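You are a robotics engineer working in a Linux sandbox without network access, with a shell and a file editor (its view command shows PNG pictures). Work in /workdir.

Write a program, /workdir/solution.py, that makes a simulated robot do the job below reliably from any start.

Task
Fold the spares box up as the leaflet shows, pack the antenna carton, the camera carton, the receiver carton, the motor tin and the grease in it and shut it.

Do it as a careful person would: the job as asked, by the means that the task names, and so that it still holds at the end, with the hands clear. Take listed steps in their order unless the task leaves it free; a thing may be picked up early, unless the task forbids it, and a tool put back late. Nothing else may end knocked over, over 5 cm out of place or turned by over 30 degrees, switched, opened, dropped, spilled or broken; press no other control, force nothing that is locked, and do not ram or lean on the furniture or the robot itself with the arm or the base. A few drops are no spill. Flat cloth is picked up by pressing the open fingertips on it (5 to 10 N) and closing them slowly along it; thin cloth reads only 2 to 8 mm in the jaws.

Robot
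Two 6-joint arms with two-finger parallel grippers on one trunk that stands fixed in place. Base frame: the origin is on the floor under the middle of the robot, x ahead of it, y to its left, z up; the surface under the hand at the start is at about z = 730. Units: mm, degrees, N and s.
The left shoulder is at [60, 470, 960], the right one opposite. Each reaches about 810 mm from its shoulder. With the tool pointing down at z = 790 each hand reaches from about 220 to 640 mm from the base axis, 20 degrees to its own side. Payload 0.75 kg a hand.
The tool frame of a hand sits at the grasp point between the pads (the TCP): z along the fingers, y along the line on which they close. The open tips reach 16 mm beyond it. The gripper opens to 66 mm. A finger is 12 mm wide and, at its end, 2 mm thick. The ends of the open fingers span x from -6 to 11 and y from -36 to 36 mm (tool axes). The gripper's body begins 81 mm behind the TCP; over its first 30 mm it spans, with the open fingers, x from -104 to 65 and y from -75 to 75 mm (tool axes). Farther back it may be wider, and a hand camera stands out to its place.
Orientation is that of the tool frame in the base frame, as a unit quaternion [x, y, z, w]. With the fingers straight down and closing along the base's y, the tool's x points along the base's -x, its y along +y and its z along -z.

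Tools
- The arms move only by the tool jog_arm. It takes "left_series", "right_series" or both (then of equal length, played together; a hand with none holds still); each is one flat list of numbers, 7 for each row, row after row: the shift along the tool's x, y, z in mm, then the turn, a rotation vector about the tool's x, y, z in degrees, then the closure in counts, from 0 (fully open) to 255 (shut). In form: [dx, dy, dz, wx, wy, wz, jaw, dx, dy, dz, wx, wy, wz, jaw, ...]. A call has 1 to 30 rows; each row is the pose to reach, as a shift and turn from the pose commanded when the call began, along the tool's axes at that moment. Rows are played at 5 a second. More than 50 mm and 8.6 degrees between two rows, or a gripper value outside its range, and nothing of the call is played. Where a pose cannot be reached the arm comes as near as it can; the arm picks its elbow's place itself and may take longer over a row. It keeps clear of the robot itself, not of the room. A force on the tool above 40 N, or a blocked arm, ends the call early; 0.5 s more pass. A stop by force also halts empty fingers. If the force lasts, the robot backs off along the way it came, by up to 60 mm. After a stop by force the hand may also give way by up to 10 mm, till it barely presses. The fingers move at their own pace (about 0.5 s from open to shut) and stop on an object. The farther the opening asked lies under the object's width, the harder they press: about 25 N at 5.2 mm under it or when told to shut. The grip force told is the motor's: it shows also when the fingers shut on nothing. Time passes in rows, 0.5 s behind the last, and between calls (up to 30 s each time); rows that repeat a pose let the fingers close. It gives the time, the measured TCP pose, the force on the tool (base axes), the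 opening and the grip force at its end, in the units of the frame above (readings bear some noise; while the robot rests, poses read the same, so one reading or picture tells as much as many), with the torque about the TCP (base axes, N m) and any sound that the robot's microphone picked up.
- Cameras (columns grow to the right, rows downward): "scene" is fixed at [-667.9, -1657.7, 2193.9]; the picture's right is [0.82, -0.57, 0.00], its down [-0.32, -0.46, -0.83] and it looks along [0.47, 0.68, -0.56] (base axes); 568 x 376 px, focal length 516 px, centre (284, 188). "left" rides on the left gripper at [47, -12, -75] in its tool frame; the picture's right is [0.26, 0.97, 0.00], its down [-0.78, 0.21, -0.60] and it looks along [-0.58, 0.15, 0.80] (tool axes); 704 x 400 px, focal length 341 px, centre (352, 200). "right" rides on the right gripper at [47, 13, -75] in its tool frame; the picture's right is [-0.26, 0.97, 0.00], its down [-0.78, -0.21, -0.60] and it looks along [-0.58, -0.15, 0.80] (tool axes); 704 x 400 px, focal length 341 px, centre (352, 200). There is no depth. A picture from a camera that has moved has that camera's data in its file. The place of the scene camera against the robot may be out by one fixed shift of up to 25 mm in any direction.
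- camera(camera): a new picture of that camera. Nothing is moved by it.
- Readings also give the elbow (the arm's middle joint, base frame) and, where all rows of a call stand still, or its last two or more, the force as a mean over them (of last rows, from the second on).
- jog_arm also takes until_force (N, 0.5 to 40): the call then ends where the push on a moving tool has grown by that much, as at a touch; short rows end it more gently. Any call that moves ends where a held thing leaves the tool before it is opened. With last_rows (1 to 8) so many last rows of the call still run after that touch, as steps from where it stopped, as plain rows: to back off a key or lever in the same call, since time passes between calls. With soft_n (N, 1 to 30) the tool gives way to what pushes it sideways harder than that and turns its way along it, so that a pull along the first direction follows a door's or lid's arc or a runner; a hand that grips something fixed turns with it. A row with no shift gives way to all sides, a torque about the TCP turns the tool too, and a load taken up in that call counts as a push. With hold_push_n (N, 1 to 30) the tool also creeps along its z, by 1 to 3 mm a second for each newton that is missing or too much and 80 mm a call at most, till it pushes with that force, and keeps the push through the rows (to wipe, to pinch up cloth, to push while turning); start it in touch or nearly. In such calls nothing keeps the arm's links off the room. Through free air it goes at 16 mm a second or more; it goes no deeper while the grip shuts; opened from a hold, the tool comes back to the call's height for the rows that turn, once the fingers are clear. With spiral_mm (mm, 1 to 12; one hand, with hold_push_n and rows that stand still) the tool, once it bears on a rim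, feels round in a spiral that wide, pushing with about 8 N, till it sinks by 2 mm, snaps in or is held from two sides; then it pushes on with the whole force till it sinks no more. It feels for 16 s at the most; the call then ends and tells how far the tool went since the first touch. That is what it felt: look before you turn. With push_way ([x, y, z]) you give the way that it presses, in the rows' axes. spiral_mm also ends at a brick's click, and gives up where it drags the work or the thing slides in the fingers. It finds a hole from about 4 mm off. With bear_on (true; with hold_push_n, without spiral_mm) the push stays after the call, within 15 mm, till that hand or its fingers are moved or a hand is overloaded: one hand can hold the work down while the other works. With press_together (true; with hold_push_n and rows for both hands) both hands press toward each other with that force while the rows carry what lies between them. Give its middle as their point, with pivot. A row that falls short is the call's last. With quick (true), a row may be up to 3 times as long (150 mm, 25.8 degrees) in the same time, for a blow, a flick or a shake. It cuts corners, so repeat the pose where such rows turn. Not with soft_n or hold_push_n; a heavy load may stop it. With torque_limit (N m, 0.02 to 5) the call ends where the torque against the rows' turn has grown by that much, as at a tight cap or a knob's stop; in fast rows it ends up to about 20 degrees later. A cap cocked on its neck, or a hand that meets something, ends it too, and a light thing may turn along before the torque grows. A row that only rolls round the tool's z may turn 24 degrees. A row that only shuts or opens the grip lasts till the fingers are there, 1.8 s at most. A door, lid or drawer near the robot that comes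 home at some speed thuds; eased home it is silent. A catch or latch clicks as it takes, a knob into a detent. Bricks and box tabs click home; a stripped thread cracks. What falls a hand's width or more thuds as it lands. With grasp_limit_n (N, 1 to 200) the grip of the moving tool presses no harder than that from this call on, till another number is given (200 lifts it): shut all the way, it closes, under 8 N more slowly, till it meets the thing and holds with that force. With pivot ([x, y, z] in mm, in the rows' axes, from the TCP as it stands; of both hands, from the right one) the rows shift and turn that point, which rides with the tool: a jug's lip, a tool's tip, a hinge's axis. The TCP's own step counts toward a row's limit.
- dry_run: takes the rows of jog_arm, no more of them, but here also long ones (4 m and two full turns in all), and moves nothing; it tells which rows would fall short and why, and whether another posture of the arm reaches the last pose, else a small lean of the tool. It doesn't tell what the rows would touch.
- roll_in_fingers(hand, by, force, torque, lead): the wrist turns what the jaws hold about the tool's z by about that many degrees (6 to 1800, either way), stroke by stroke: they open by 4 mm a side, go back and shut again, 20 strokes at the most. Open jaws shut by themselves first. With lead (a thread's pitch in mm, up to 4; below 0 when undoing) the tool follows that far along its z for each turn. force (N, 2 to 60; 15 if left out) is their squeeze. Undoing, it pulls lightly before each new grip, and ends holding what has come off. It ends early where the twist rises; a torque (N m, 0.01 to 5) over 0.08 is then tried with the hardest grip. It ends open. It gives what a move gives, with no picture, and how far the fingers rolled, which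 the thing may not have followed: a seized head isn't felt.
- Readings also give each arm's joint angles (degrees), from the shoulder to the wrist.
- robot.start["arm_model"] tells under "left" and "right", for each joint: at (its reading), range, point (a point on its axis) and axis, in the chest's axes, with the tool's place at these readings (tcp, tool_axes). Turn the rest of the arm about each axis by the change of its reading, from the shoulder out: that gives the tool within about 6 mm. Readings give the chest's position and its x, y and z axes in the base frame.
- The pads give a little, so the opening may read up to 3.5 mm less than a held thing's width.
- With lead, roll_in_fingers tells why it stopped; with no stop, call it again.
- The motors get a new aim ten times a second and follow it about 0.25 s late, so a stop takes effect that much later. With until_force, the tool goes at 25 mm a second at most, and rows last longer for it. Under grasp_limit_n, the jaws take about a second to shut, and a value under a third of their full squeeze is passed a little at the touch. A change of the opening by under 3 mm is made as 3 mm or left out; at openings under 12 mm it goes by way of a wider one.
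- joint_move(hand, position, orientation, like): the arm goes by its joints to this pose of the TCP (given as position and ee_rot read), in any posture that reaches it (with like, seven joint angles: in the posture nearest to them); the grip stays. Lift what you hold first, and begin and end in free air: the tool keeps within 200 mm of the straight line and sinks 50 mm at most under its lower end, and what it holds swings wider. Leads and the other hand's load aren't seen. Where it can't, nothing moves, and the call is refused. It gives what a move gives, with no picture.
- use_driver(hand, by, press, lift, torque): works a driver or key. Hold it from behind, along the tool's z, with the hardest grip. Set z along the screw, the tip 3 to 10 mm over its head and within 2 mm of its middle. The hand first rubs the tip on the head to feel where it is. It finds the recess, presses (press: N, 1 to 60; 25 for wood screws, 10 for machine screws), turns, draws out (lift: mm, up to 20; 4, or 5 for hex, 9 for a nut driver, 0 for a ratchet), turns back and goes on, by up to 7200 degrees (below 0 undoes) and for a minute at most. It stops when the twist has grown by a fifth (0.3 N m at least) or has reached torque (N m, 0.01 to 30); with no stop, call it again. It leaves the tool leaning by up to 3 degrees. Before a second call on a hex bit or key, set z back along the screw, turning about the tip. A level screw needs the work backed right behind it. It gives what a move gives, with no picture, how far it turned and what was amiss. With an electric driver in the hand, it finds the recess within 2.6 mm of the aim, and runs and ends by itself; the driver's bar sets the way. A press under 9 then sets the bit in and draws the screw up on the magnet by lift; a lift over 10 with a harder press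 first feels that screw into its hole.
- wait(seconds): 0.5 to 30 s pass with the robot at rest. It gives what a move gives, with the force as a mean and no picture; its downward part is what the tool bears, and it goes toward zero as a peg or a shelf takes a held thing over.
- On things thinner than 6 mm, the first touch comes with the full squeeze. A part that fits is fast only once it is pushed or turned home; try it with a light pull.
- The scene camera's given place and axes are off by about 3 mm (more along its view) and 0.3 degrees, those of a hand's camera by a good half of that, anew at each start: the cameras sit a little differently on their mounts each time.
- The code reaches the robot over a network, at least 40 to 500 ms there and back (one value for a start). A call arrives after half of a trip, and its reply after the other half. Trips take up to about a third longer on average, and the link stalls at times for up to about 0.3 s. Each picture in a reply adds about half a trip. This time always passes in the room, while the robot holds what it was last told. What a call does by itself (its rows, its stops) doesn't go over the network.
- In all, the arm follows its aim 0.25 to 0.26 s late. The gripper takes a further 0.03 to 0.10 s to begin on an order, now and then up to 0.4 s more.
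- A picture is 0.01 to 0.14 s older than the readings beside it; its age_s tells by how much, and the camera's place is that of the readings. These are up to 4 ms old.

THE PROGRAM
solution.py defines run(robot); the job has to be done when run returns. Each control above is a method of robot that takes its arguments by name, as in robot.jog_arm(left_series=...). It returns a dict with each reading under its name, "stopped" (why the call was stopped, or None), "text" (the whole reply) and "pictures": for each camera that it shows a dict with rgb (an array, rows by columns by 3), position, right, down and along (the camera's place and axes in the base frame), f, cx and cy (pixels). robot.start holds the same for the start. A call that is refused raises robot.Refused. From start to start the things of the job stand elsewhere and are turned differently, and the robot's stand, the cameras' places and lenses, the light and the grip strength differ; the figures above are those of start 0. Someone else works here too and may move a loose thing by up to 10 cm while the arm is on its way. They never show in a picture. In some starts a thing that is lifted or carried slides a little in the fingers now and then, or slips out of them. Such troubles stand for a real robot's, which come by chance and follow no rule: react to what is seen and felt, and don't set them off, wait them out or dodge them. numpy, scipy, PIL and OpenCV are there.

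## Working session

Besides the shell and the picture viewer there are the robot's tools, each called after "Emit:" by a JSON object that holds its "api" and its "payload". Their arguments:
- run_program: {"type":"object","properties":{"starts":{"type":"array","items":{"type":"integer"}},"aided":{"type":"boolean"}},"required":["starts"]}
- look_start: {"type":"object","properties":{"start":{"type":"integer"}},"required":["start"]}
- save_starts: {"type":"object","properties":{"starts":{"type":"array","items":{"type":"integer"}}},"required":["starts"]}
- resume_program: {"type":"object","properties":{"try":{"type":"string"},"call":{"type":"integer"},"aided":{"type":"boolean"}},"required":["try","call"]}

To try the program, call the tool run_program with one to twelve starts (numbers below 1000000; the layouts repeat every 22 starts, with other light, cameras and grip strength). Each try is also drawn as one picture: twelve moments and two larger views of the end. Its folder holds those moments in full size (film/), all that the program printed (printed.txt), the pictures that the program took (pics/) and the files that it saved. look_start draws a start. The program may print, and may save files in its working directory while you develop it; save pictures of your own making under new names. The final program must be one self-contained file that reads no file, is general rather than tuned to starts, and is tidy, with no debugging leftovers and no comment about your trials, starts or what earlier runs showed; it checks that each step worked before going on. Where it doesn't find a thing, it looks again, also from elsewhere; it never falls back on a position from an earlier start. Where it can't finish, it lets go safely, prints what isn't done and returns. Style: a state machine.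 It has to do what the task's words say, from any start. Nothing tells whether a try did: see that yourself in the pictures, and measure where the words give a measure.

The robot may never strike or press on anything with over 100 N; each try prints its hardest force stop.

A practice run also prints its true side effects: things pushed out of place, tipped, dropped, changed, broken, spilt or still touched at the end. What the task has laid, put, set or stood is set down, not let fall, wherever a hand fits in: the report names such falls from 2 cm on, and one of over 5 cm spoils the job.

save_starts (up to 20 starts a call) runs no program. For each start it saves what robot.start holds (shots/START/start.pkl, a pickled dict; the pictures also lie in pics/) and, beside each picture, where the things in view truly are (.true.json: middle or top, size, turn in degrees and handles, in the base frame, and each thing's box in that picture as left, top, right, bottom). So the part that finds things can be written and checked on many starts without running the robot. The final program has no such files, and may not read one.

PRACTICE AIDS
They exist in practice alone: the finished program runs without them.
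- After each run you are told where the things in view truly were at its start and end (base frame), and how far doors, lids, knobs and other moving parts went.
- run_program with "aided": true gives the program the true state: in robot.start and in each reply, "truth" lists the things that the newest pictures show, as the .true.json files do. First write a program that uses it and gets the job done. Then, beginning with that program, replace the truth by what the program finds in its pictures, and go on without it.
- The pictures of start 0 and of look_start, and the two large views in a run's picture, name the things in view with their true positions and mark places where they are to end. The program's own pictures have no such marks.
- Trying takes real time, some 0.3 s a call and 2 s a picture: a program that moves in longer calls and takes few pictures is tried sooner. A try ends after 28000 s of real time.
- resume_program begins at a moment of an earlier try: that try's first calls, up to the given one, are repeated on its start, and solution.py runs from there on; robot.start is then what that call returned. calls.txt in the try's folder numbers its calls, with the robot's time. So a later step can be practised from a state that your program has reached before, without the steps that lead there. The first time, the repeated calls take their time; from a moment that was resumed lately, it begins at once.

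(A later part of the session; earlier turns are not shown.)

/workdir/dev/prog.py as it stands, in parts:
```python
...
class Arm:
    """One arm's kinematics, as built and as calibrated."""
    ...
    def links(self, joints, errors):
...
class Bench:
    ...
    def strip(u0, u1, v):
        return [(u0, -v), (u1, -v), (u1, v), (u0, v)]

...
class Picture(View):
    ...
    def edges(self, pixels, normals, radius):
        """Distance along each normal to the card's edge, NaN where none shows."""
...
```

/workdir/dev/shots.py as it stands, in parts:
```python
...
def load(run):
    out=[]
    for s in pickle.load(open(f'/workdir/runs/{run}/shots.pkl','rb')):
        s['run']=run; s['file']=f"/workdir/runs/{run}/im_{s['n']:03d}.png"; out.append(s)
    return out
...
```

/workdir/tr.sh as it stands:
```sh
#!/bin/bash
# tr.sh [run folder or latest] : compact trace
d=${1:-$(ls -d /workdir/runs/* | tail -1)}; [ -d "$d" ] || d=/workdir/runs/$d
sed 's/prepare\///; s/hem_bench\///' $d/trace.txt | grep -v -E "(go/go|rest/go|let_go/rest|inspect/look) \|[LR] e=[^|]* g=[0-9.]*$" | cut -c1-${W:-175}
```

```bash
cd /workdir; W=150 ./tr.sh 059_start1 | head -30; echo; W=165 ./tr.sh 059_start5 | sed -n '/== FLAP 0/,$p' | head -75
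```

```text
== CALIBRATE 0 at call 0
#1 1s swing |L e=[-34.6 97.2 -28.2] F=[7 -5 2] g=66.1
#2 3s swing |R e=[-6.3 -194.3 -34.2] F=[6 4 3] g=66.1
#4 9s calibrate/find/look |L e=[-2.2 0.2 0.1] F=[-8 12 -4] g=66.1
#6 11s calibrate/look |L e=[2.6 -0.5 -3.7] F=[6 -10 1] g=66.1
  #7 calib left misfit=0 info=32 0.0s err=[2.1 -1.6 -3.0]
#8 15s calibrate/look |L e=[2.9 -0.3 1.7] F=[2 -1 2] g=66.1
  #9 calib left misfit=0 info=48 0.0s err=[-1.0 -1.4 -0.9]
#10 20s calibrate/look |L e=[-0.0 -0.7 0.6] F=[2 0 4] g=66.1
  #11 calib left misfit=1 info=30 0.0s err=[-1.4 -2.4 -0.7]
#12 26s calibrate/look |L e=[-0.5 -1.2 0.0] F=[1 -1 3] g=66.1
#14 33s calibrate/look |L e=[-1.6 0.7 -0.1] F=[1 0 3] g=66.1
  #15 calib left misfit=1 info=27 0.0s err=[-1.2 -2.2 -0.7]
#16 40s calibrate/look |L e=[6.8 83.1 5.9] F=[-4 4 -0] g=66.1
#17 46s calibrate/look |L e=[-1.7 -0.1 -0.7] F=[1 -1 2] g=66.1
PRINT Trouble while trying to find the flat box: the left camera saw too little of the box
== CALIBRATE 1 at call 19
#20 54s swing |L e=[-2.3 1.3 59.4] F=[-0 -0 -4] g=66.1
#21 56s swing |R e=[0.2 0.9 64.7] F=[1 0 -4] g=66.1
#23 61s calibrate/find/look |L e=[-1.7 -0.6 2.9] F=[-8 12 -6] g=66.1
#25 64s calibrate/look |L e=[-0.2 1.3 -4.2] F=[6 -12 2] g=66.1
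  #26 calib left misfit=0 info=30 0.0s err=[2.2 -1.8 -3.0]
#27 68s calibrate/look |L e=[0.9 0.6 2.1] F=[1 -1 3] g=66.1
  #28 calib left misfit=0 info=45 0.0s err=[-0.8 -1.5 -0.9]
#29 73s calibrate/look |L e=[-1.3 0.1 -2.3] F=[2 -0 3] g=66.1
  #30 calib left misfit=1 info=30 0.0s err=[-1.2 -2.4 -0.6]
#31 79s calibrate/look |L e=[-1.6 -0.8 0.7] F=[1 -0 3] g=66.1
#33 85s calibrate/look |L e=[0.6 0.8 0.4] F=[2 -1 3] g=66.1
  #34 calib left misfit=1 info=26 0.0s err=[-0.7 -2.3 -0.6]
#35 93s calibrate/look |L e=[11.6 85.9 7.6] F=[-4 6 1] g=66.1

== FLAP 0 at call 434
#441 935s flap/prepare |R e=[0.7 0.4 0.2] F=[-7 -12 20] g=0.0
#442 936s press/press |R e=[0.8 0.5 0.1] F=[-4 -8 22] g=0.0
#443 937s press/press |R e=[0.9 0.6 -0.1] F=[-4 -7 27] g=0.0
  #445 fit trust=0.991 0.0s err=[-1.8 -0.0 -0.1] LS:86/90 LFE:83/90 RFE:83/90 LBE:99/91 RBE:96/91
#449 946s pry/press/press |L e=[2.2 -2.3 1.6] F=[-3 4 4] g=17.8
#450 946s pry/press/press |L e=[2.9 -3.1 1.9] F=[-4 4 4] g=17.8
#451 947s pry/press/press |L e=[3.1 -3.3 3.5] F=[-7 6 14] g=17.8
#452 949s flap/pry/push_on |L e=[1.2 -2.1 1.0] F=[-4 19 5] g=20.5 |R e=[0.9 1.2 -0.0] F=[-1 -11 23] g=0.0
#453 952s flap/pry/push_on |L e=[-8.9 -18.6 5.3] F=[5 -4 -5] g=18.1 |R e=[1.1 2.2 -0.0] F=[-5 -15 25] g=0.0 box=[337 -64 732]@90
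#454 955s flap/pry/push_on |L e=[2.5 -1.8 0.7] F=[5 -4 -5] g=18.1 |R e=[1.2 2.2 -0.0] F=[-4 -6 24] g=0.0
#458 963s flap/sweep |L e=[-5.6 -4.4 -3.1] F=[-4 3 4] g=0.0
#459 966s flap/sweep |L e=[-1.1 1.8 -0.8] F=[4 -4 -5] g=0.0
== FLAP 1 at call 459
  #461 fit trust=0.982 0.2s err=[0.3 0.5 0.0] LS:86/90 LFE:83/90 RFE:83/90 LBE:99/91 RBE:96/91 FLAP:38/0
#465 976s pry/press/press |L e=[-0.4 0.0 0.8] F=[-1 2 3] g=18.1
#466 977s pry/press/press |L e=[-0.9 -0.5 1.8] F=[-6 6 11] g=18.4
#467 979s flap/pry/push_on |L e=[-1.1 -2.5 0.5] F=[-4 21 8] g=20.5 |R e=[1.2 2.5 0.2] F=[1 -8 21] g=0.0
#468 982s flap/pry/push_on |L e=[-10.2 -17.3 4.4] F=[4 -4 -5] g=18.1 |R e=[1.1 3.3 -0.1] F=[-2 -8 23] g=0.0
#469 984s flap/pry/push_on |L e=[-0.2 -1.4 0.2] F=[4 -4 -5] g=18.1 |R e=[1.2 3.2 -0.2] F=[4 4 23] g=0.0
#471 991s flap/sweep |L e=[-6.1 -7.2 -0.2] F=[-4 4 4] g=0.0
#472 994s flap/sweep |L e=[0.9 -0.5 1.1] F=[6 -3 -7] g=0.0
== FLAP 2 at call 472
  #474 fit trust=0.983 0.2s err=[0.6 0.4 -0.0] LS:86/90 LFE:83/90 RFE:83/90 LBE:99/91 RBE:96/91 FLAP:39/0
#478 1004s pry/press/press |L e=[1.3 -1.1 0.5] F=[0 1 4] g=18.6
#479 1005s pry/press/press |L e=[1.0 -0.6 1.5] F=[-7 6 12] g=18.4
#480 1007s flap/pry/push_on |L e=[0.2 -2.6 0.8] F=[-6 20 8] g=20.5 |R e=[1.1 3.5 -0.1] F=[1 -10 23] g=0.0
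#481 1010s flap/pry/push_on |L e=[-10.3 -17.2 2.9] F=[6 -4 -5] g=17.6 |R e=[1.2 4.0 -0.2] F=[0 -6 23] g=0.0
#482 1012s flap/pry/push_on |L e=[-0.1 -0.4 -1.0] F=[5 -3 -6] g=17.6 |R e=[1.4 4.0 -0.3] F=[-2 -3 25] g=0.0
#484 1018s flap/sweep |L e=[-5.2 -6.0 -1.3] F=[-4 3 4] g=0.0
#485 1022s flap/sweep |L e=[-0.2 0.7 -0.9] F=[6 -2 -5] g=0.0
== FLAP 3 at call 485
  #487 fit trust=0.983 0.2s err=[-0.7 -0.7 -0.0] LS:86/90 LFE:83/90 RFE:83/90 LBE:99/91 RBE:96/91 FLAP:38/0
#490 1031s pry/press/press |L e=[1.8 -2.3 1.8] F=[-5 3 4] g=18.4
#491 1032s pry/press/press |L e=[1.9 -2.5 1.7] F=[-4 4 6] g=18.6
#492 1032s pry/press/press |L e=[2.1 -2.8 3.6] F=[-7 8 13] g=18.9
#493 1034s flap/pry/push_on |L e=[1.9 -2.4 0.9] F=[-6 20 7] g=20.5 |R e=[1.4 4.1 -0.2] F=[2 -9 22] g=0.0
#494 1037s flap/pry/push_on |L e=[-10.1 -18.5 4.9] F=[4 -4 -5] g=18.4 |R e=[1.4 4.1 -0.2] F=[3 -3 22] g=0.0
#495 1040s flap/pry/push_on |L e=[1.4 -1.5 1.0] F=[6 -4 -5] g=18.4 |R e=[1.5 3.9 -0.3] F=[1 0 22] g=0.0
#498 1047s flap/sweep |L e=[-6.8 -6.8 -1.6] F=[-2 2 3] g=0.0
#499 1050s flap/sweep |L e=[-1.9 0.4 -0.6] F=[4 -2 -6] g=0.0
== FLAP 4 at call 499
  #501 fit trust=0.983 0.2s err=[0.6 0.1 -0.0] LS:86/90 LFE:83/90 RFE:83/90 LBE:99/91 RBE:96/91 FLAP:38/0
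#505 1060s pry/press/press |L e=[2.0 -0.4 1.6] F=[-1 1 4] g=17.8
#506 1061s pry/press/press |L e=[1.4 0.1 1.8] F=[-6 3 7] g=17.8
#507 1062s pry/press/press |L e=[1.5 -0.0 3.7] F=[-10 8 17] g=18.1
#508 1063s flap/pry/push_on |L e=[-0.6 -2.1 0.5] F=[-5 17 4] g=19.7 |R e=[1.3 3.9 -0.1] F=[-2 -11 22] g=0.0
#509 1066s flap/pry/push_on |L e=[-10.3 -16.5 3.7] F=[5 -4 -6] g=17.8 |R e=[1.4 4.1 -0.2] F=[4 -2 20] g=0.0
#510 1069s flap/pry/push_on |L e=[-0.9 1.2 -0.4] F=[5 -2 -5] g=17.8 |R e=[1.4 3.9 -0.2] F=[3 3 22] g=0.0
#514 1077s flap/sweep |L e=[-4.4 -7.1 -0.8] F=[-5 4 4] g=0.0
#515 1081s flap/sweep |L e=[0.2 -0.2 -0.4] F=[4 -3 -6] g=0.0
== FLAP 5 at call 515
  #517 fit trust=0.983 0.2s err=[-0.9 -0.1 0.0] LS:86/90 LFE:83/90 RFE:83/90 LBE:99/91 RBE:96/91 FLAP:38/0
#520 1089s pry/press/press |L e=[0.6 -1.2 -0.4] F=[-3 2 4] g=18.1
#521 1090s pry/press/press |L e=[0.7 -1.5 1.6] F=[-7 8 13] g=18.1
#522 1092s flap/pry/push_on |L e=[1.4 1.5 -0.1] F=[3 -4 -0] g=17.6 |R e=[1.2 3.7 0.6] F=[-1 -2 3] g=0.0 STOPPED stopped in row 6 (left hand): the force on the tool p
PRINT Trouble while trying to crease the lid's flap: stopped in row 6 (left hand): the force on the tool passed its limit at 40 N (the readings are from after the st
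#523 1094s let_go |L e=[2.1 -0.3 3.5] F=[5 -4 -5] g=20.5
#524 1096s let_go |R e=[4.2 1.6 8.8] F=[5 9 -5] g=0.0
== FLAP 6 at call 526
  #528 fit trust=0.994 0.2s err=[-0.1 -0.2 -0.2] LS:86/90 LFE:83/90 RFE:83/90 LBE:99/91 RBE:96/91 FLAP:-0/0
#533 1116s flap/prepare |R e=[1.5 1.9 0.3] F=[-2 -7 17] g=0.0
#534 1117s press/press |R e=[1.6 1.9 0.1] F=[-4 -8 21] g=0.0
#535 1118s press/press |R e=[1.7 1.9 -0.0] F=[-2 -6 26] g=0.0
  #537 fit trust=0.991 0.0s err=[0.4 0.4 -0.2] LS:86/90 LFE:83/90 RFE:83/90 LBE:99/91 RBE:96/91
#541 1127s pry/press/press |L e=[0.6 -1.0 0.2] F=[-2 1 2] g=17.8
#542 1128s pry/press/press |L e=[0.5 -0.9 1.3] F=[-4 4 8] g=17.8
#543 1129s pry/press/press |L e=[0.8 -1.5 3.3] F=[-8 9 18] g=18.4
#544 1131s flap/pry/push_on |L e=[0.1 -1.6 0.8] F=[-4 19 6] g=19.7 |R e=[1.6 2.4 0.1] F=[1 -11 23] g=0.0
#545 1134s flap/pry/push_on |L e=[-11.9 -17.5 4.5] F=[6 -3 -5] g=17.8 |R e=[1.1 3.1 0.2] F=[-0 -6 20] g=0.0 box=[337 -62 732]@90
#546 1136s flap/pry/push_on |L e=[-1.5 -1.6 0.3] F=[6 -4 -5] g=17.8 |R e=[1.2 3.0 0.1] F=[2 2 22] g=0.0
#549 1143s flap/sweep |L e=[-5.3 -7.7 -0.4] F=[-2 2 4] g=0.0
#550 1147s flap/sweep |L e=[-0.1 0.8 0.5] F=[4 -3 -6] g=0.0
== FLAP 7 at call 550
  #552 fit trust=0.984 0.2s err=[0.4 0.6 0.1] LS:86/90 LFE:83/90 RFE:83/90 LBE:99/91 RBE:96/91 FLAP:39/0
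```

```bash
cd /workdir; for s in 2 3 4 5 8 13 19; do echo "start $s"; sed -n '/== FLAP 0/,/== WINGS 0/p' runs/059_start$s/trace.txt | grep -E "push_on" | awk '{k=(NR-1)%3} /STOPPED/{print "STOP"; NR=0; next} k==0{a=$0} k==1{sub(/.*push_on /,"",a); sub(/\|R e=[^F]*/,"",a); b=$0; sub(/.*push_on /,"",b); sub(/\|R e=.*g=0.0/,"",b); print a, "->", b}' | cut -c1-150; done
```

```text
start 2
|L e=[0.6 -1.3 0.8] F=[-7 21 7] g=19.9 F=[-5 -19 20] g=0.0 -> |L e=[0.3 -5.6 6.2] F=[5 5 2] g=18.3  FLAP=58
start 3
|L e=[0.9 -0.6 0.5] F=[-6 23 10] g=20.8 F=[2 -10 18] g=0.0 -> |L e=[0.4 -7.9 7.4] F=[3 4 -0] g=18.0  FLAP=62
start 4
|L e=[0.7 -2.3 0.7] F=[-3 22 12] g=21.5 F=[-2 -13 23] g=0.0 -> |L e=[-10.5 -17.2 4.5] F=[4 -3 -6] g=18.3  box=[331 -62 732]@89 FLAP=3
|L e=[-0.8 -2.6 0.8] F=[-3 21 8] g=21.5 F=[-3 -14 22] g=0.0 FLAP=2 -> |L e=[-7.2 -11.5 1.2] F=[8 -2 -9] g=18.8  FLAP=65
start 5
|L e=[1.2 -2.1 1.0] F=[-4 19 5] g=20.5 F=[-1 -11 23] g=0.0 -> |L e=[-8.9 -18.6 5.3] F=[5 -4 -5] g=18.1  box=[337 -64 732]@90
|L e=[-1.1 -2.5 0.5] F=[-4 21 8] g=20.5 F=[1 -8 21] g=0.0 -> |L e=[-10.2 -17.3 4.4] F=[4 -4 -5] g=18.1 
|L e=[0.2 -2.6 0.8] F=[-6 20 8] g=20.5 F=[1 -10 23] g=0.0 -> |L e=[-10.3 -17.2 2.9] F=[6 -4 -5] g=17.6 
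|L e=[1.9 -2.4 0.9] F=[-6 20 7] g=20.5 F=[2 -9 22] g=0.0 -> |L e=[-10.1 -18.5 4.9] F=[4 -4 -5] g=18.4 
|L e=[-0.6 -2.1 0.5] F=[-5 17 4] g=19.7 F=[-2 -11 22] g=0.0 -> |L e=[-10.3 -16.5 3.7] F=[5 -4 -6] g=17.8 
STOP
|L e=[0.1 -1.6 0.8] F=[-4 19 6] g=19.7 F=[1 -11 23] g=0.0 -> |L e=[-11.9 -17.5 4.5] F=[6 -3 -5] g=17.8  box=[337 -62 732]@90
|L e=[0.9 -2.7 1.0] F=[-3 19 4] g=20.0 F=[0 -10 20] g=0.0 -> |L e=[-10.6 -18.9 4.2] F=[6 -5 -5] g=17.8 
|L e=[-0.8 -2.2 1.0] F=[-7 20 6] g=20.0 F=[-3 -14 22] g=0.0 -> |L e=[-9.8 -18.3 5.2] F=[6 -5 -5] g=17.8 
|L e=[2.1 -2.8 0.7] F=[-5 20 8] g=20.2 F=[-0 -10 21] g=0.0 -> |L e=[-10.6 -18.5 3.4] F=[5 -5 -5] g=18.4 
|L e=[1.5 -2.2 0.5] F=[-3 17 10] g=20.2 F=[-2 -12 20] g=0.0 -> |L e=[-10.8 -17.4 3.4] F=[6 -4 -6] g=18.4  box=[335 -62 732]@89
|L e=[-0.8 -2.4 1.2] F=[-3 18 4] g=20.8 F=[1 -8 21] g=0.0 -> |L e=[-10.9 -17.2 5.1] F=[5 -4 -5] g=18.4 
|L e=[1.2 -2.2 0.5] F=[-5 19 3] g=20.2 F=[1 -10 22] g=0.0 -> |L e=[-10.0 -18.3 3.8] F=[5 -4 -5] g=18.1 
|L e=[1.2 -2.6 0.7] F=[-5 23 11] g=20.8 F=[1 -9 20] g=0.0 -> |L e=[1.3 -8.1 7.2] F=[5 4 3] g=18.6  FLAP=63
start 8
|L e=[-0.9 -2.0 0.7] F=[-5 23 11] g=21.1 F=[-0 -14 24] g=0.0 -> |L e=[-10.8 -18.0 5.9] F=[5 -5 -6] g=18.1  box=[326 -50 732]@90
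|L e=[0.6 -1.5 0.4] F=[-3 19 7] g=20.8 F=[-2 -11 22] g=0.0 -> |L e=[-10.6 -18.5 4.9] F=[4 -4 -5] g=18.4 
|L e=[0.3 -1.6 0.6] F=[-4 19 3] g=20.8 F=[-3 -12 21] g=0.0 -> |L e=[-10.6 -17.5 4.9] F=[5 -4 -5] g=18.6  box=[324 -52 732]@90 FLAP=1
|L e=[2.4 -1.4 0.4] F=[-2 19 3] g=20.8 F=[0 -10 22] g=0.0 -> |L e=[-9.2 -19.8 5.3] F=[4 -4 -6] g=17.6  FLAP=4
STOP
|L e=[-1.6 -1.3 0.8] F=[-2 16 2] g=19.7 F=[-5 -18 24] g=0.0 -> |L e=[-12.8 -10.0 0.0] F=[4 -1 -8] g=18.6  FLAP=63
start 13
|L e=[-0.5 -1.7 1.0] F=[-7 20 4] g=20.1 F=[-3 -17 28] g=0.0 -> |L e=[-10.7 -17.7 5.5] F=[4 -4 -5] g=17.9 
|L e=[1.8 -1.8 0.7] F=[-4 19 8] g=20.1 F=[-4 -15 28] g=0.0 -> |L e=[-9.9 -18.4 4.0] F=[5 -4 -5] g=18.2  FLAP=4
STOP
|L e=[2.0 -1.8 0.8] F=[-6 21 8] g=20.1 F=[-3 -17 25] g=0.0 -> |L e=[-6.5 -11.4 -0.1] F=[6 -1 -8] g=18.6  box=[331 -64 732]@90 FLAP=65
|L e=[-7.8 -19.1 3.9] F=[-2 5 2] g=18.2 F=[-0 -10 22] g=0.0 FLAP=43 -> |L e=[-0.8 -2.0 1.1] F=[5 -4 -4] g=18.2  FLAP=18
start 19
STOP
|L e=[1.6 -1.3 1.0] F=[-7 22 10] g=21.0 F=[-1 -14 28] g=0.0 -> |L e=[1.2 -7.4 7.5] F=[2 7 5] g=18.6  FLAP=61
```

```bash
cd /workdir; for s in 2 3 4 5 8 13 19; do echo "start $s"; grep -E "(side|wing|raise_front)/pry/push_on" runs/059_start$s/trace.txt | python3 -c "
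import sys,re
L=[l.strip() for l in sys.stdin]; i=0; o=[]
while i<len(L):
    l=L[i]; kind=l.split()[2].split('/')[0]
    if 'STOPPED' in l: o.append(kind+':STOP'); i+=1; continue
    m=re.findall(r'\b(LS|RS|LW|RW|FW)=(-?\d+)',' '.join(L[i:i+2]))
    w=[x for x in re.findall(r'\|[LR] e=\[([^]]*)\] F=\[([^]]*)\] g=([\d.]+)',l) if float(x[2])>5][0]
    under=abs(float(w[0].split()[1]))>10
    o.append(f'{kind[:4]}:F[{w[1]}]'+('U' if under else '')+'->'+(m[0][1] if m else '-')); i+=2 if under else 3
print('  '+'  '.join(o))"; done
```

```text
start 2
  side:F[-4 -21 2]->52  side:F[-3 19 4]->51  rais:F[-1 -11 2]->-  rais:F[-5 -15 8]->88  wing:F[-3 -22 6]->57  wing:F[-5 22 6]->50
start 3
  side:F[-4 -21 7]->47  side:F[-3 -4 1]U->55  side:F[-2 -3 0]U->55  side:F[-5 20 3]->50  rais:F[-2 -12 7]->87  wing:F[-5 -24 8]->61  wing:F[-2 19 3]->60
start 4
  side:F[-6 -23 3]->52  side:F[-4 23 2]->52  rais:F[-4 -13 9]->-  rais:F[-3 -12 4]->88  wing:F[-5 -23 2]->67  wing:F[-2 20 4]->62
start 5
  side:F[-3 -22 11]->43  side:F[-2 -3 2]U->56  side:F[-3 -5 3]U->56  side:F[-2 -4 0]U->53  side:F[-4 20 4]->53  rais:F[-4 -13 4]->-  rais:F[-2 -16 12]->-  rais:F[-5 -14 5]->-  rais:F[-5 -12 10]->29
start 8
  side:F[-4 -21 2]->48  side:F[-1 18 5]->43  rais:F[-6 -16 9]->87  wing:F[-2 -21 5]->63  wing:F[-4 21 1]->64
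start 13
  side:F[-6 -23 4]->52  side:F[-5 21 9]->39  side:F[-3 6 3]U->55  side:F[-3 4 0]U->52  rais:F[-5 -14 10]->-  rais:F[-5 -14 4]->30  wing:F[-3 -21 2]->68  wing:F[-6 23 4]->3  wing:F[-5 20 4]->67
start 19
  side:F[-4 -18 2]->54  side:F[-2 18 2]->56  rais:F[-2 -12 3]->87  wing:F[-4 -22 2]->68  wing:F[-3 21 4]->57
```

```bash
cd /workdir; W=150 ./tr.sh 059_start5 | sed -n '/== SIDES 0/,/== SIDES 2/p' | grep -v "pry/\|prepare\|drag\|look" | tail -32; for s in 2 4 8 19 13; do sed -n '/== SIDES 0/,/== EARS 0/p' runs/059_start$s/trace.txt | grep -E "sweep.* [LR]S=|fit" | grep -o -E "[LR]S[=:][0-9/]*" | tr '\n' ' '; echo; done
```

```text
== SIDES 0 at call 79
  #81 fit trust=0.993 0.0s err=[-0.2 -0.1 0.3]
  #90 fit trust=0.000 0.0s err=[-35.3 -6.7 -6.6]
  #90 fit trust=0.993 0.0s err=[1.0 -1.0 0.4]
  #99 fit trust=0.991 0.0s err=[-0.9 0.3 -0.1]
#105 244s press/press |L e=[3.5 -1.1 1.1] F=[-5 9 24] g=0.0 box=[326 0 731]@2
  #107 fit trust=0.991 0.0s err=[0.7 0.1 -0.1]
#121 272s side/sweep |R e=[0.4 7.6 14.9] F=[-2 -3 7] g=34.3 RS=133
#122 274s side/sweep |R e=[-3.8 6.6 -0.1] F=[1 1 2] g=20.2 RS=66
#123 275s sweep/press/press |R e=[-6.5 2.5 -3.3] F=[-0 -1 2] g=16.2
#124 277s sweep/press/press |R e=[-5.1 4.0 -2.5] F=[-4 -4 3] g=13.2
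#125 278s sweep/press/press |R e=[-4.9 3.4 -2.7] F=[-4 -5 3] g=13.2
#126 278s sweep/press/press |R e=[-5.3 2.1 -3.5] F=[-4 -5 4] g=13.2
#127 279s sweep/press/press |R e=[-5.2 1.6 -4.4] F=[-4 -4 4] g=13.2
#128 280s sweep/press/press |R e=[-3.1 1.2 -3.5] F=[-4 -4 4] g=13.2
#129 281s sweep/press/press |R e=[-3.2 0.5 -4.6] F=[-3 -4 4] g=13.2
#130 285s side/sweep |R e=[1.6 0.4 0.7] F=[-1 2 -5] g=64.0 RS=50
== SIDES 1 at call 130
  #132 fit trust=0.991 0.2s err=[0.4 -0.4 -0.2] RS:49/50 RFE:-2/-0 RBE:-1/-0
#146 312s side/sweep |R e=[-4.5 5.9 10.5] F=[-2 -4 4] g=34.8 RS=66
#147 314s side/sweep |R e=[-4.5 5.5 -0.9] F=[-0 -0 2] g=20.0
#148 315s sweep/press/press |R e=[-5.8 2.6 -3.5] F=[2 2 3] g=16.2
#149 316s sweep/press/press |R e=[-5.3 2.1 -2.5] F=[-5 -5 3] g=13.2
#150 317s sweep/press/press |R e=[-4.1 2.2 -2.4] F=[-4 -5 4] g=13.2
#151 318s sweep/press/press |R e=[-4.5 1.2 -3.2] F=[-4 -4 4] g=13.2
#152 319s sweep/press/press |R e=[-4.5 0.2 -3.9] F=[-3 -5 3] g=13.2
#153 320s sweep/press/press |R e=[-4.5 -0.1 -5.4] F=[-4 -5 4] g=13.2
#154 321s sweep/press/press |R e=[-1.9 0.3 -3.2] F=[-2 -2 2] g=13.2
#155 325s side/sweep |R e=[0.1 -0.1 1.6] F=[1 0 -5] g=63.7 RS=51
== SIDES 2 at call 155
RS=133 RS=142 RS=146 RS=148 RS=152 RS=158 RS=160 RS=161 RS=92 RS:91/92 LS=134 LS=142 LS=146 LS=148 LS=152 LS=156 LS=159 LS=161 LS=92 LS:91/92 
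RS=134 RS=143 RS=146 RS=148 RS=152 RS=157 RS=160 RS=161 RS=94 RS:93/94 LS=134 LS=144 LS=147 LS=150 LS=154 LS=158 LS=160 LS=161 LS=95 LS:94/95 
RS=135 RS=145 RS=148 RS=151 RS=156 RS=158 RS=160 RS=162 RS=94 RS:94/94 LS=134 LS=146 LS=148 LS=151 LS=154 LS=158 LS=160 LS=161 LS=94 LS:93/94 
RS=132 RS=143 RS=145 RS=148 RS=152 RS=157 RS=159 RS=161 RS=93 RS:92/93 LS=134 LS=144 LS=147 LS=152 LS=155 LS=159 LS=161 LS=94 LS:93/94 
RS=135 RS=144 RS=146 RS=148 RS=153 RS=158 RS=160 RS=161 RS=93 RS:92/93 LS=132 LS=66 LS=52 LS:53/52 LS=67 LS=51 LS:52/51 LS=135 LS=71 LS=55 LS:56/55 LS=134 LS=144 LS=146 LS=149 LS=153 LS=158 LS=160 LS=161 LS=94 LS:93/94 
```

```bash
cd /workdir; W=190 ./tr.sh 059_start8 | sed -n '/== PACK 0/,$p' | grep -v -E "carry|approach/go|peer/|look " | cut -c1-190 | head -130
```

```text
== PACK 0 at call 541
  #553 fit trust=0.995 0.1s err=[0.5 2.0 -0.5] LFE:83/90 RFE:84/90 LBE:98/92 WT:92/86 IW:89/93 LW:96/100
  #555 camera carton [441 439 730] err=[4.5 1.9] 0
#556 1238s pack/move/go |L e=[1.2 -0.1 -1.1] F=[1 0 4] g=53.7
#557 1240s pack/move/lower |L e=[-0.8 0.3 -0.2] F=[2 -0 3] g=53.7
#558 1241s pack/move/lower |L e=[-0.1 1.0 0.9] F=[1 0 3] g=53.7
#559 1242s pack/move/lower |L e=[-3.5 -0.6 -0.4] F=[2 -0 3] g=53.7
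#560 1244s pack/move |L e=[-3.1 -0.4 -0.9] F=[2 1 7] g=37.0 camera=[429 442 740]@-121
#561 1246s pack/move |L e=[-1.0 1.5 -1.2] F=[1 -0 -5] g=37.0 camera=[430 443 783]@-121
#562 1251s pack/move |L e=[-2.2 1.5 -0.6] F=[-7 10 1] g=37.0 camera=[373 -39 797]@-89
#563 1252s pack/move/lower |L e=[1.0 -0.8 1.3] F=[-6 12 2] g=37.0 camera=[376 -42 784]@-90
#564 1254s pack/move/lower |L e=[-0.9 2.2 -2.2] F=[1 -2 1] g=37.0 camera=[374 -39 767]@-89
#565 1255s pack/move/lower |L e=[-0.9 2.5 1.2] F=[-6 10 6] g=37.0 box=[330 -24 731]@90 camera=[374 -38 744]@-89/1
#566 1258s pack/move |L e=[2.1 1.5 -4.9] F=[-0 -2 -5] g=44.0 box=[332 -24 732]@90
== PACK 1 at call 566
  #568 fit trust=0.973 0.1s err=[-0.3 -0.6 -0.3] LFE:84/90 RFE:85/90 LBE:98/92 WT:92/86 IW:89/93 LW:97/100
  #568 camera carton [381 -43 733] err=[1.1 -0.2] 0
  #570 camera carton [380 -43 733] err=[0.2 -0.4] -1
#571 1274s pack/move/go |L e=[-1.1 0.4 0.6] F=[-0 1 2] g=48.9
#572 1275s pack/move/go |L e=[-1.2 -0.4 0.8] F=[-8 12 0] g=45.9
#573 1276s pack/move/lower |L e=[-1.4 0.0 -0.6] F=[2 -2 3] g=45.9
#574 1278s pack/move/lower |L e=[1.5 0.3 4.1] F=[-5 8 4] g=45.9
#575 1279s pack/move/lower |L e=[0.6 0.6 4.4] F=[2 -3 2] g=45.9
#576 1280s pack/move |L e=[-1.8 4.0 -7.0] F=[-6 8 4] g=45.9 camera=[376 -38 743]@-89
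#577 1282s pack/move |L e=[-1.1 3.5 -5.2] F=[-5 9 0] g=37.0 camera=[373 -39 745]@-89
#578 1283s pack/move |L e=[-1.4 0.9 -4.5] F=[6 -8 -5] g=37.0 camera=[374 -37 796]@-89
#579 1286s pack/move |L e=[-0.5 -0.1 2.3] F=[-8 12 0] g=37.0 camera=[377 -43 802]@-89/1
#580 1287s pack/move/lower |L e=[-0.9 0.7 -0.6] F=[1 -2 1] g=37.0 camera=[377 -43 784]@-90/1
#581 1288s pack/move/lower |L e=[0.5 -1.6 3.3] F=[-6 9 2] g=37.0 camera=[378 -45 775]@-90/1
#582 1290s pack/move/lower |L e=[-1.3 1.6 -1.1] F=[-3 3 3] g=37.0 camera=[376 -42 744]@-90/1
#583 1292s pack/move |L e=[-0.9 1.7 -4.8] F=[1 -3 -5] g=44.0 box=[337 -26 732]@91 camera=[377 -43 743]@-88
== PACK 2 at call 583
  #585 fit trust=0.972 0.1s err=[0.4 0.2 -1.1] LFE:84/90 RFE:85/90 LBE:98/92 WT:92/86 IW:89/93 LW:97/100
  #585 camera carton [383 -47 733] err=[0.6 -0.2] 0
  #587 receiver carton [359 401 730] err=[3.3 1.8] 0
#588 1304s pack/move/go |L e=[-0.2 0.4 0.3] F=[-4 -0 2] g=49.7
#589 1305s pack/move/lower |L e=[-1.4 -0.0 0.8] F=[1 -1 3] g=49.7
#590 1307s pack/move/lower |L e=[-0.8 -0.7 1.5] F=[1 0 3] g=49.7
#591 1308s pack/move/lower |L e=[-1.3 -0.9 0.3] F=[-2 -1 3] g=49.7
#592 1310s pack/move |L e=[-0.0 -1.6 0.0] F=[-1 0 3] g=32.1
#593 1311s pack/move |L e=[3.8 -2.4 1.4] F=[-0 -0 -6] g=32.1 receiver=[354 400 785]@-136/1
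#594 1317s pack/move |L e=[-1.7 -1.6 -1.9] F=[-5 12 1] g=32.1 receiver=[288 -42 792]@-90/2
#595 1318s pack/move/lower |L e=[-0.1 0.2 -0.4] F=[0 -0 3] g=32.1 receiver=[289 -40 778]@-89/1
#596 1320s pack/move/lower |L e=[0.8 0.0 1.8] F=[-2 5 3] g=32.1 receiver=[290 -40 767]@-90/1
#597 1321s pack/move/lower |L e=[0.3 0.6 4.0] F=[-4 8 9] g=32.1 receiver=[290 -40 742]@-89/1
#598 1324s pack/move |L e=[-0.4 1.5 -4.0] F=[0 -1 -5] g=40.2 box=[335 -26 731]@90 receiver=[288 -40 742]@-90
== PACK 3 at call 598
  #600 fit trust=0.951 0.1s err=[-0.3 -0.1 -0.4] LFE:82/90 RFE:85/90 LBE:98/92 WT:92/86 IW:89/93 LW:95/100
  #600 camera carton [381 -48 733] err=[0.2 -0.6] 0
  #600 receiver carton [294 -43 733] err=[0.6 0.9] 0
  #603 motor tin [456 -311 730] err=[-3.4 -2.1] 0
#604 1338s pack/move/go |R e=[0.5 3.3 1.1] F=[-7 -2 2] g=61.8
#605 1339s pack/move/lower |R e=[0.8 1.3 1.4] F=[1 1 2] g=61.8
#606 1340s pack/move/lower |R e=[-0.2 -0.5 1.2] F=[-0 1 3] g=61.8
#607 1342s pack/move/lower |R e=[1.9 0.3 1.5] F=[1 1 3] g=61.8
#608 1343s pack/move |R e=[2.2 0.4 0.9] F=[2 1 6] g=44.6
#609 1345s pack/move |R e=[1.5 0.2 -0.8] F=[-1 -0 -5] g=44.6 motor=[456 -304 784]@-40
#610 1349s pack/move |R e=[1.6 0.7 2.8] F=[-7 -8 -1] g=44.6 motor=[335 -35 800]@-41
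#611 1350s pack/move/lower |R e=[4.9 -0.1 3.4] F=[1 2 2] g=44.6 motor=[338 -36 785]@-41
#612 1351s pack/move/lower |R e=[0.8 -0.4 -0.1] F=[-1 -1 2] g=44.6 motor=[334 -37 769]@-40/1
#613 1353s pack/move/lower |R e=[-1.7 4.5 9.3] F=[-5 -5 16] g=44.3 motor=[333 -32 753]@-47/28
PRINT Trouble while trying to pack the spares: the motor tin came down on something
#614 1357s let_go/put_back/go |R e=[-0.7 1.1 -3.2] F=[2 1 2] g=44.3 box=[342 -40 731]@92 camera=[383 -56 743]@-87 receiver=[295 -55 742]@-88 motor=[453 -303 753]@-47/28
#615 1358s let_go/put_back/go |R e=[1.1 0.7 -0.7] F=[-0 -1 -4] g=44.3 motor=[455 -304 756]@-47/27
#616 1359s let_go/put_back/go |R e=[3.3 2.4 1.4] F=[8 3 -5] g=44.3 motor=[457 -302 758]@-47/28
#617 1360s let_go/put_back/press |R e=[1.4 1.9 2.2] F=[2 1 3] g=44.3 motor=[456 -303 754]@-47/28
#618 1361s let_go/put_back/press |R e=[1.2 1.8 3.9] F=[0 0 6] g=44.3 motor=[455 -303 750]@-46/28
#619 1362s let_go/put_back/press |R e=[2.7 1.9 8.0] F=[1 0 10] g=44.3 motor=[457 -303 750]@-46/25
#620 1364s let_go/put_back |R e=[-2.4 0.1 -3.6] F=[5 1 -3] g=55.4 motor=[451 -303 741]@-42
#621 1366s let_go |R e=[-1.0 2.1 4.1] F=[-1 -1 -4] g=55.4
== PACK 4 at call 622
  #624 fit trust=0.961 0.1s err=[-0.8 0.1 -0.9] LFE:82/90 RFE:85/90 LBE:98/92 WT:90/86 IW:89/93 LW:95/100
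  #626 motor tin [454 -309 730] err=[-1.5 -1.8] 0
== PACK 5 at call 626
  #636 fit trust=0.946 0.1s err=[0.8 0.1 -0.6] LFE:82/90 RFE:84/90 LBE:98/92 WT:90/86 IW:89/93 LW:96/100
  #636 camera carton [374 -48 733] err=[0.7 -0.5] 0
  #636 receiver carton [286 -42 733] err=[0.4 0.8] 0
  #639 motor tin [453 -309 730] err=[-3.6 -1.7] 0
#640 1412s pack/move/go |R e=[3.2 5.1 2.4] F=[-6 -3 2] g=61.6
#641 1413s pack/move/lower |R e=[-0.9 2.0 0.1] F=[2 1 3] g=61.6
#642 1415s pack/move/lower |R e=[-1.2 -0.7 0.5] F=[-0 0 2] g=61.6
#643 1416s pack/move/lower |R e=[-0.8 -0.8 0.9] F=[1 1 2] g=61.6
#644 1418s pack/move |R e=[-0.4 -1.3 0.5] F=[1 1 4] g=44.3
#645 1419s pack/move |R e=[1.7 -1.7 0.0] F=[1 0 -4] g=44.3 motor=[453 -303 785]@-43
#646 1424s pack/move |R e=[1.2 -0.9 3.8] F=[-5 -9 -0] g=44.3 motor=[327 -37 801]@-44/1
#647 1425s pack/move/lower |R e=[3.2 2.1 4.4] F=[-5 -9 1] g=44.3 motor=[330 -34 786]@-43/1
#648 1426s pack/move/lower |R e=[2.8 0.0 2.5] F=[2 2 2] g=44.3 motor=[329 -36 772]@-43
#649 1428s pack/move/lower |R e=[1.3 2.7 9.3] F=[-4 -3 14] g=44.3 box=[329 -25 731]@90 camera=[370 -42 743]@-89 receiver=[282 -38 742]@-90 motor=[329 -33 754]@-49/30
PRINT Trouble while trying to pack the spares: the motor tin came down on something
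#650 1432s let_go/put_back/go |R e=[1.1 -1.6 -2.0] F=[2 1 2] g=44.3 motor=[455 -303 753]@-48/25
#651 1433s let_go/put_back/go |R e=[-2.0 1.4 -1.9] F=[7 3 -6] g=44.3 motor=[452 -301 753]@-47/25
#652 1434s let_go/put_back/go |R e=[-1.7 0.8 -1.0] F=[4 2 -5] g=44.3
#653 1435s let_go/put_back/press |R e=[0.6 1.9 3.1] F=[2 1 2] g=44.3 motor=[454 -300 753]@-48/26
#654 1436s let_go/put_back/press |R e=[0.3 1.4 4.8] F=[-1 -1 9] g=44.3 motor=[454 -300 750]@-47/26
#655 1437s let_go/put_back/press |R e=[2.7 1.7 7.8] F=[-2 -2 12] g=44.3 motor=[456 -300 748]@-46/20
#656 1438s let_go/put_back |R e=[-2.1 0.5 -3.9] F=[2 0 -2] g=55.4 motor=[451 -300 741]@-33
#657 1440s let_go |R e=[0.7 2.5 1.9] F=[-0 -0 -5] g=55.4
== PACK 6 at call 658
  #660 fit trust=0.959 0.1s err=[-0.6 0.7 -0.8] LFE:82/90 RFE:83/90 LBE:98/92 IW:89/93 LW:96/100
  #662 motor tin [454 -306 730] err=[-2.0 -2.5] 0
== PACK 7 at call 662
  #664 fit trust=0.959 0.1s err=[0.1 -0.1 -0.8] LFE:82/90 RFE:83/90 LBE:98/92 IW:89/93 LW:96/100
  #664 camera carton [375 -46 733] err=[0.6 -0.4] 0
  #664 receiver carton [288 -42 733] err=[0.9 -0.1] 0
  #666 motor tin [453 -307 730] err=[-2.8 -3.2] 0
#667 1464s pack/move/go |R e=[0.1 0.9 -0.6] F=[-7 -2 2] g=64.3
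#668 1465s pack/move/lower |R e=[-1.1 0.7 -0.0] F=[2 1 4] g=64.3
#669 1466s pack/move/lower |R e=[-1.9 0.2 -1.5] F=[-3 -0 2] g=64.3
#670 1468s pack/move/lower |R e=[1.3 1.7 2.2] F=[-2 0 2] g=64.3
#671 1469s pack/move |R e=[1.3 1.6 1.9] F=[-5 -0 5] g=44.6 motor=[451 -298 741]@-32
#672 1471s pack/move |R e=[2.8 -0.5 2.6] F=[-1 0 -6] g=44.6 motor=[454 -300 787]@-32
#673 1475s pack/move |R e=[2.9 -0.6 6.3] F=[-5 -9 0] g=44.6 motor=[330 -35 804]@-33/1
#674 1476s pack/move/lower |R e=[3.3 -0.3 4.3] F=[-1 -2 3] g=44.6 motor=[330 -35 786]@-33
#675 1478s pack/move/lower |R e=[2.4 1.5 3.4] F=[-0 -1 1] g=44.6 motor=[329 -33 773]@-33
#676 1479s pack/move/lower |R e=[-0.5 4.1 9.4] F=[-1 -1 15] g=44.3 box=[331 -23 731]@90 camera=[373 -40 743]@-89 receiver=[285 -37 742]@-90 motor=[329 -30 753]@-32/28
PRINT Trouble while trying to pack the spares: the motor tin came down on something
#677 1483s let_go/put_back/go |R e=[0.5 1.9 -0.8] F=[1 1 2] g=44.3 box=[334 -30 732]@91 camera=[376 -46 744]@-88 receiver=[288 -44 742]@-89 motor=[453 -298 755]@-32/28
#678 1484s let_go/put_back/go |R e=[-2.4 0.2 -1.0] F=[3 2 -5] g=44.3 motor=[450 -300 754]@-31/27
#679 1485s let_go/put_back/go |R e=[-0.1 1.6 -1.3] F=[8 3 -5] g=44.3 motor=[453 -298 754]@-32/28
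#680 1486s let_go/put_back/press |R e=[-0.8 1.3 1.9] F=[-1 -0 2] g=44.3 motor=[452 -299 752]@-32/28
#681 1488s let_go/put_back/press |R e=[-1.6 1.1 4.4] F=[-4 -2 10] g=44.3 motor=[451 -299 750]@-31/26
#682 1489s let_go/put_back/press |R e=[2.2 1.8 6.3] F=[-1 -1 12] g=44.3 motor=[454 -298 747]@-28/17
#683 1490s let_go/put_back |R e=[-2.3 0.7 -3.4] F=[6 2 -1] g=55.4 motor=[450 -298 741]@-27
#684 1492s let_go |R e=[0.2 0.9 -0.7] F=[-1 -0 -5] g=55.4
== PACK 8 at call 685
  #687 fit trust=0.959 0.1s err=[0.4 -0.7 -0.7] LFE:82/90 RFE:83/90 LBE:98/92 IW:89/93 LW:96/100
  #689 motor tin [452 -304 730] err=[-2.6 -1.7] 0
== PACK 9 at call 689
  #691 fit trust=0.960 0.1s err=[-0.2 0.1 -0.7] LFE:82/90 RFE:83/90 LBE:98/92 IW:89/93 LW:96/100
  #691 camera carton [381 -50 733] err=[0.1 -0.4] 0
```

```bash
cd /workdir; cat > dev/fric.py <<'EOF'
import sys,pickle,numpy as np
sys.path.insert(0,'/workdir/dev'); import prog as P
np.set_printoptions(precision=2,suppress=True,linewidth=170)
def data(run):
    J=pickle.load(open(f'/workdir/runs/{run}/joints.pkl','rb')); out={}
    for h in P.SIGN:
        L=[j for j in J if j[1]==h]; R=[]
        for a,b in zip(L,L[1:]):
            w=b[7]
            if b[6]>0 or b[9] or not (w.endswith('go') or w.endswith('look') or w.endswith('lower')): continue
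            if np.abs(b[2]-b[3]).max()>4 or np.abs(b[8]-b[3]).max()>3: continue
            R.append(dict(n=b[0],cmd=b[2],q=b[3],trend=b[4],drift=b[5],want=b[8],q0=a[3],cmd0=a[2],where=w))
        out[h]=R
    return out
if __name__=='__main__':
  for run in sys.argv[1:]:
    for h,R in data(run).items():
        arm=P.Arm(h); o=[]
        rad=np.array([np.hypot(*(arm.links(r['q'],arm.PERFECT)[4][:2,3]-arm.shoulder[:2])) for r in R])
        for k in range(6):
            m=np.array([abs(r['trend'][k])>0.99 and abs(r['q'][k]-r['q0'][k])>1.0 for r in R])
            y=np.array([r['q'][k]-r['cmd'][k] for r in R])[m]; s=np.array([r['trend'][k] for r in R])[m]; x=(rad[m]-400)/200
            A=np.c_[np.ones(len(y)),x,-s,-s*x]; c=np.linalg.lstsq(A,y,rcond=None)[0]
            e=np.array([r['q'][k]-r['want'][k] for r in R])
            o.append(f"b{c[0]:+.2f}{c[1]:+.2f} f{c[2]:.2f}{c[3]:+.2f} r{np.std(y-A@c):.2f}/{np.std(e):.2f}")
        print(run[4:],h[0],len(R),' | '.join(o))
EOF
python dev/fric.py 059_start{2,3,4,8,13,19}
```

```text
start2 l 117 b+0.05+0.17 f0.07-0.03 r0.14/0.21 | b+0.82+0.47 f0.68+0.27 r0.21/0.36 | b+0.45+0.13 f0.36+0.05 r0.32/0.39 | b-0.16-0.18 f0.22-0.00 r0.41/0.39 | b-0.00+0.01 f0.19+0.14 r0.23/0.41 | b+0.14+0.02 f0.12+0.23 r0.44/0.49
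start2 r 157 b-0.04-0.02 f0.08-0.10 r0.15/0.19 | b+0.95+0.47 f0.69+0.37 r0.20/0.28 | b+0.41+0.26 f0.33+0.07 r0.31/0.35 | b-0.06-0.07 f0.21-0.02 r0.25/0.28 | b-0.02-0.01 f0.22+0.06 r0.23/0.28 | b+0.00+0.09 f0.16-0.04 r0.36/0.42
start3 l 121 b-0.15+0.18 f0.02-0.08 r0.28/0.33 | b+0.52+0.41 f0.80+0.51 r0.53/0.42 | b+0.42+0.30 f0.38+0.06 r0.60/0.60 | b+0.07-0.53 f0.08-0.01 r0.50/0.66 | b-0.04-0.11 f0.24+0.04 r0.39/0.45 | b-0.16+0.17 f-0.03+0.39 r0.60/0.65
start3 r 174 b+0.06-0.02 f-0.02+0.06 r0.22/0.29 | b+0.53+0.39 f0.71+0.18 r0.38/0.32 | b+0.05+0.16 f0.28+0.18 r0.56/0.47 | b+0.12-0.48 f0.16+0.02 r0.40/0.57 | b+0.01+0.13 f0.30-0.09 r0.32/0.36 | b-0.09+0.27 f0.13+0.11 r0.46/0.60
start4 l 112 b-0.01+0.04 f0.11-0.12 r0.13/0.16 | b+0.99+0.54 f0.76+0.36 r0.15/0.22 | b+0.43+0.07 f0.43-0.14 r0.24/0.31 | b-0.26+0.09 f0.21+0.03 r0.33/0.40 | b-0.00-0.03 f0.26-0.06 r0.22/0.28 | b+0.28-0.31 f0.09+0.31 r0.36/0.50
start4 r 154 b-0.00+0.01 f0.08-0.01 r0.13/0.14 | b+0.76+0.39 f0.68+0.33 r0.17/0.24 | b+0.54+0.34 f0.42+0.00 r0.24/0.31 | b-0.13+0.04 f0.23-0.07 r0.21/0.26 | b+0.02-0.19 f0.25-0.03 r0.22/0.27 | b+0.04-0.07 f0.21-0.06 r0.27/0.36
start8 l 156 b-0.22-0.04 f0.06-0.07 r0.36/0.22 | b+0.49+0.48 f0.76+0.42 r0.49/0.38 | b+0.52+0.15 f0.41-0.15 r0.45/0.47 | b-0.02-0.30 f0.19-0.16 r0.61/0.56 | b+0.12-0.10 f0.30-0.12 r0.42/0.40 | b-0.07+0.01 f0.18-0.02 r0.62/0.59
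start8 r 204 b-0.02+0.14 f0.07-0.17 r0.20/0.26 | b+0.37+0.16 f0.53+0.39 r0.48/0.35 | b+0.32+0.09 f0.38+0.21 r0.44/0.43 | b+0.24-0.62 f0.30-0.21 r0.46/0.56 | b-0.10+0.05 f0.20+0.03 r0.31/0.35 | b-0.27+0.39 f0.25-0.19 r0.43/0.47
start13 l 164 b+0.07+0.17 f0.13-0.08 r0.16/0.21 | b+0.63+0.50 f0.69+0.38 r0.36/0.31 | b+0.40+0.15 f0.37-0.01 r0.31/0.34 | b-0.13-0.47 f0.21+0.06 r0.46/0.57 | b-0.06-0.01 f0.21+0.04 r0.29/0.31 | b+0.06+0.25 f0.14+0.24 r0.50/0.60
start13 r 195 b-0.09+0.06 f0.04-0.11 r0.25/0.30 | b+0.35-0.07 f0.42+0.33 r0.68/0.46 | b+0.62+0.48 f0.25+0.20 r0.54/0.49 | b+0.19-0.30 f0.27-0.17 r0.53/0.51 | b-0.32-0.16 f0.28-0.03 r0.42/0.36 | b-0.29+0.32 f0.22-0.18 r0.44/0.49
start19 l 116 b-0.02+0.00 f0.09-0.12 r0.18/0.22 | b+0.49+0.31 f0.65+0.48 r0.43/0.35 | b+0.60-0.09 f0.36-0.21 r0.38/0.50 | b-0.21-0.37 f0.16-0.03 r0.33/0.43 | b-0.13+0.04 f0.24-0.12 r0.35/0.36 | b+0.14-0.01 f0.12-0.06 r0.42/0.47
start19 r 171 b-0.01+0.14 f0.09-0.06 r0.16/0.21 | b+0.45+0.31 f0.58+0.22 r0.51/0.30 | b+0.38-0.10 f0.48-0.13 r0.41/0.40 | b-0.03-0.20 f0.29-0.18 r0.50/0.48 | b+0.07-0.05 f0.21+0.05 r0.28/0.32 | b-0.03+0.06 f0.17-0.03 r0.47/0.48
```

```bash
cd /workdir; cat > /tmp/f2.py <<'EOF'
import sys; sys.path.insert(0,'/workdir/dev')
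from fric import *
import re
for run in sys.argv[1:]:
    stops=[int(l.split()[0][1:]) for l in open(f'/workdir/runs/{run}/trace.txt') if 'STOPPED' in l]
    print(run,stops)
    for h,R in data(run).items():
        arm=P.Arm(h); edges=[0]+stops+[9999]
        for a,b in zip(edges,edges[1:]):
            S=[r for r in R if a<r['n']<b]
            if len(S)<15: continue
            rad=np.array([np.hypot(*(arm.links(r['q'],arm.PERFECT)[4][:2,3]-arm.shoulder[:2])) for r in S]); o=[]
            for k in range(6):
                m=np.array([abs(r['trend'][k])>0.99 and abs(r['q'][k]-r['q0'][k])>1.0 for r in S])
                y=np.array([r['q'][k]-r['cmd'][k] for r in S])[m]; s=np.array([r['trend'][k] for r in S])[m]; x=(rad[m]-400)/200
                A=np.c_[np.ones(len(y)),x,-s,-s*x] if k in(1,2) else np.c_[np.ones(len(y)),-s]; c=np.linalg.lstsq(A,y,rcond=None)[0]
                o.append(f"{c} r{np.std(y-A@c):.2f}")
            print('  ',h[0],a,len(S),' '.join(o))
EOF
python /tmp/f2.py 059_start{2,4,8,13,19}
```

```text
059_start2 []
   l 0 117 [0.05 0.03] r0.15 [0.82 0.47 0.68 0.27] r0.21 [0.45 0.13 0.36 0.05] r0.32 [-0.16  0.2 ] r0.42 [-0.01  0.19] r0.24 [0.08 0.13] r0.45
   r 0 157 [-0.02  0.07] r0.16 [0.95 0.47 0.69 0.37] r0.20 [0.41 0.26 0.33 0.07] r0.31 [-0.08  0.2 ] r0.25 [-0.03  0.24] r0.23 [0.02 0.14] r0.36
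059_start4 []
   l 0 112 [0.02 0.09] r0.14 [0.99 0.54 0.76 0.36] r0.15 [ 0.43  0.07  0.43 -0.14] r0.24 [-0.25  0.23] r0.33 [-0.    0.25] r0.22 [0.16 0.21] r0.39
   r 0 154 [0.   0.08] r0.13 [0.76 0.39 0.68 0.33] r0.17 [0.54 0.34 0.42 0.  ] r0.24 [-0.13  0.23] r0.22 [-0.02  0.27] r0.24 [0.05 0.21] r0.27
059_start8 [331, 435]
   l 0 68 [0.09 0.12] r0.25 [0.81 0.45 0.65 0.28] r0.25 [0.47 0.05 0.46 0.06] r0.34 [-0.11  0.17] r0.30 [0.02 0.27] r0.32 [0.07 0.25] r0.32
   l 331 32 [-0.22  0.01] r0.16 [-1.24e+11 -2.23e+11 -1.24e+11 -2.23e+11] r0.16 [ 2.56e+11  4.59e+11 -2.56e+11 -4.59e+11] r0.03 [ 0.56 -0.04] r0.68 [-0.16  0.42] r0.19 [-0.74 -0.05] r0.51
   l 435 56 [-0.54  0.03] r0.21 [0.15 0.58 0.81 0.37] r0.38 [ 0.5   0.33  0.32 -0.27] r0.58 [-0.25  0.32] r0.59 [0.37 0.24] r0.48 [0.15 0.2 ] r0.59
   r 0 89 [0.04 0.06] r0.20 [0.84 0.49 0.65 0.38] r0.20 [0.41 0.27 0.33 0.15] r0.33 [-0.04  0.14] r0.31 [-0.02  0.2 ] r0.25 [-0.02  0.16] r0.35
   r 435 110 [ 0.04 -0.01] r0.24 [0.04 0.21 0.59 0.33] r0.33 [0.18 0.02 0.36 0.3 ] r0.51 [0.34 0.16] r0.66 [-0.17  0.2 ] r0.34 [-0.36  0.17] r0.49
059_start13 [476]
   l 0 100 [0.1  0.13] r0.14 [0.89 0.58 0.7  0.39] r0.17 [0.41 0.21 0.36 0.05] r0.29 [-0.16  0.21] r0.35 [0.03 0.21] r0.27 [0.17 0.16] r0.38
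   l 476 64 [0.09 0.03] r0.20 [0.24 0.28 0.67 0.28] r0.19 [ 0.38  0.08  0.38 -0.03] r0.34 [-0.04  0.11] r0.66 [-0.2   0.22] r0.28 [-0.21  0.  ] r0.58
   r 0 104 [0.03 0.08] r0.16 [0.86 0.42 0.68 0.25] r0.24 [ 0.5   0.23  0.31 -0.01] r0.34 [-0.08  0.16] r0.31 [-0.07  0.21] r0.27 [-0.02  0.18] r0.33
   r 476 91 [-0.15 -0.08] r0.28 [-0.13 -0.13  0.4   0.56] r0.44 [0.71 0.91 0.13 0.62] r0.56 [0.32 0.14] r0.69 [-0.71  0.36] r0.34 [-0.46  0.08] r0.49
059_start19 [335]
   l 0 56 [0.03 0.07] r0.16 [0.82 0.47 0.69 0.36] r0.16 [0.49 0.2  0.35 0.24] r0.28 [-0.15  0.16] r0.34 [-0.07  0.28] r0.24 [-0.01  0.12] r0.36
   l 335 60 [-0.    0.12] r0.22 [0.07 0.49 0.62 0.38] r0.32 [ 0.63 -0.08  0.26 -0.31] r0.41 [-0.29  0.07] r0.40 [-0.15  0.16] r0.41 [0.37 0.08] r0.41
   r 0 95 [0.02 0.06] r0.18 [0.91 0.6  0.7  0.29] r0.19 [ 0.49  0.09  0.44 -0.11] r0.30 [-0.14  0.17] r0.40 [-0.01  0.27] r0.26 [-0.02  0.14] r0.41
   r 335 76 [0.03 0.03] r0.16 [-0.01  0.45  0.67  0.31] r0.26 [ 0.23 -0.3   0.5  -0.21] r0.43 [-0.05  0.3 ] r0.62 [0.11 0.19] r0.30 [-0.02  0.16] r0.55
```

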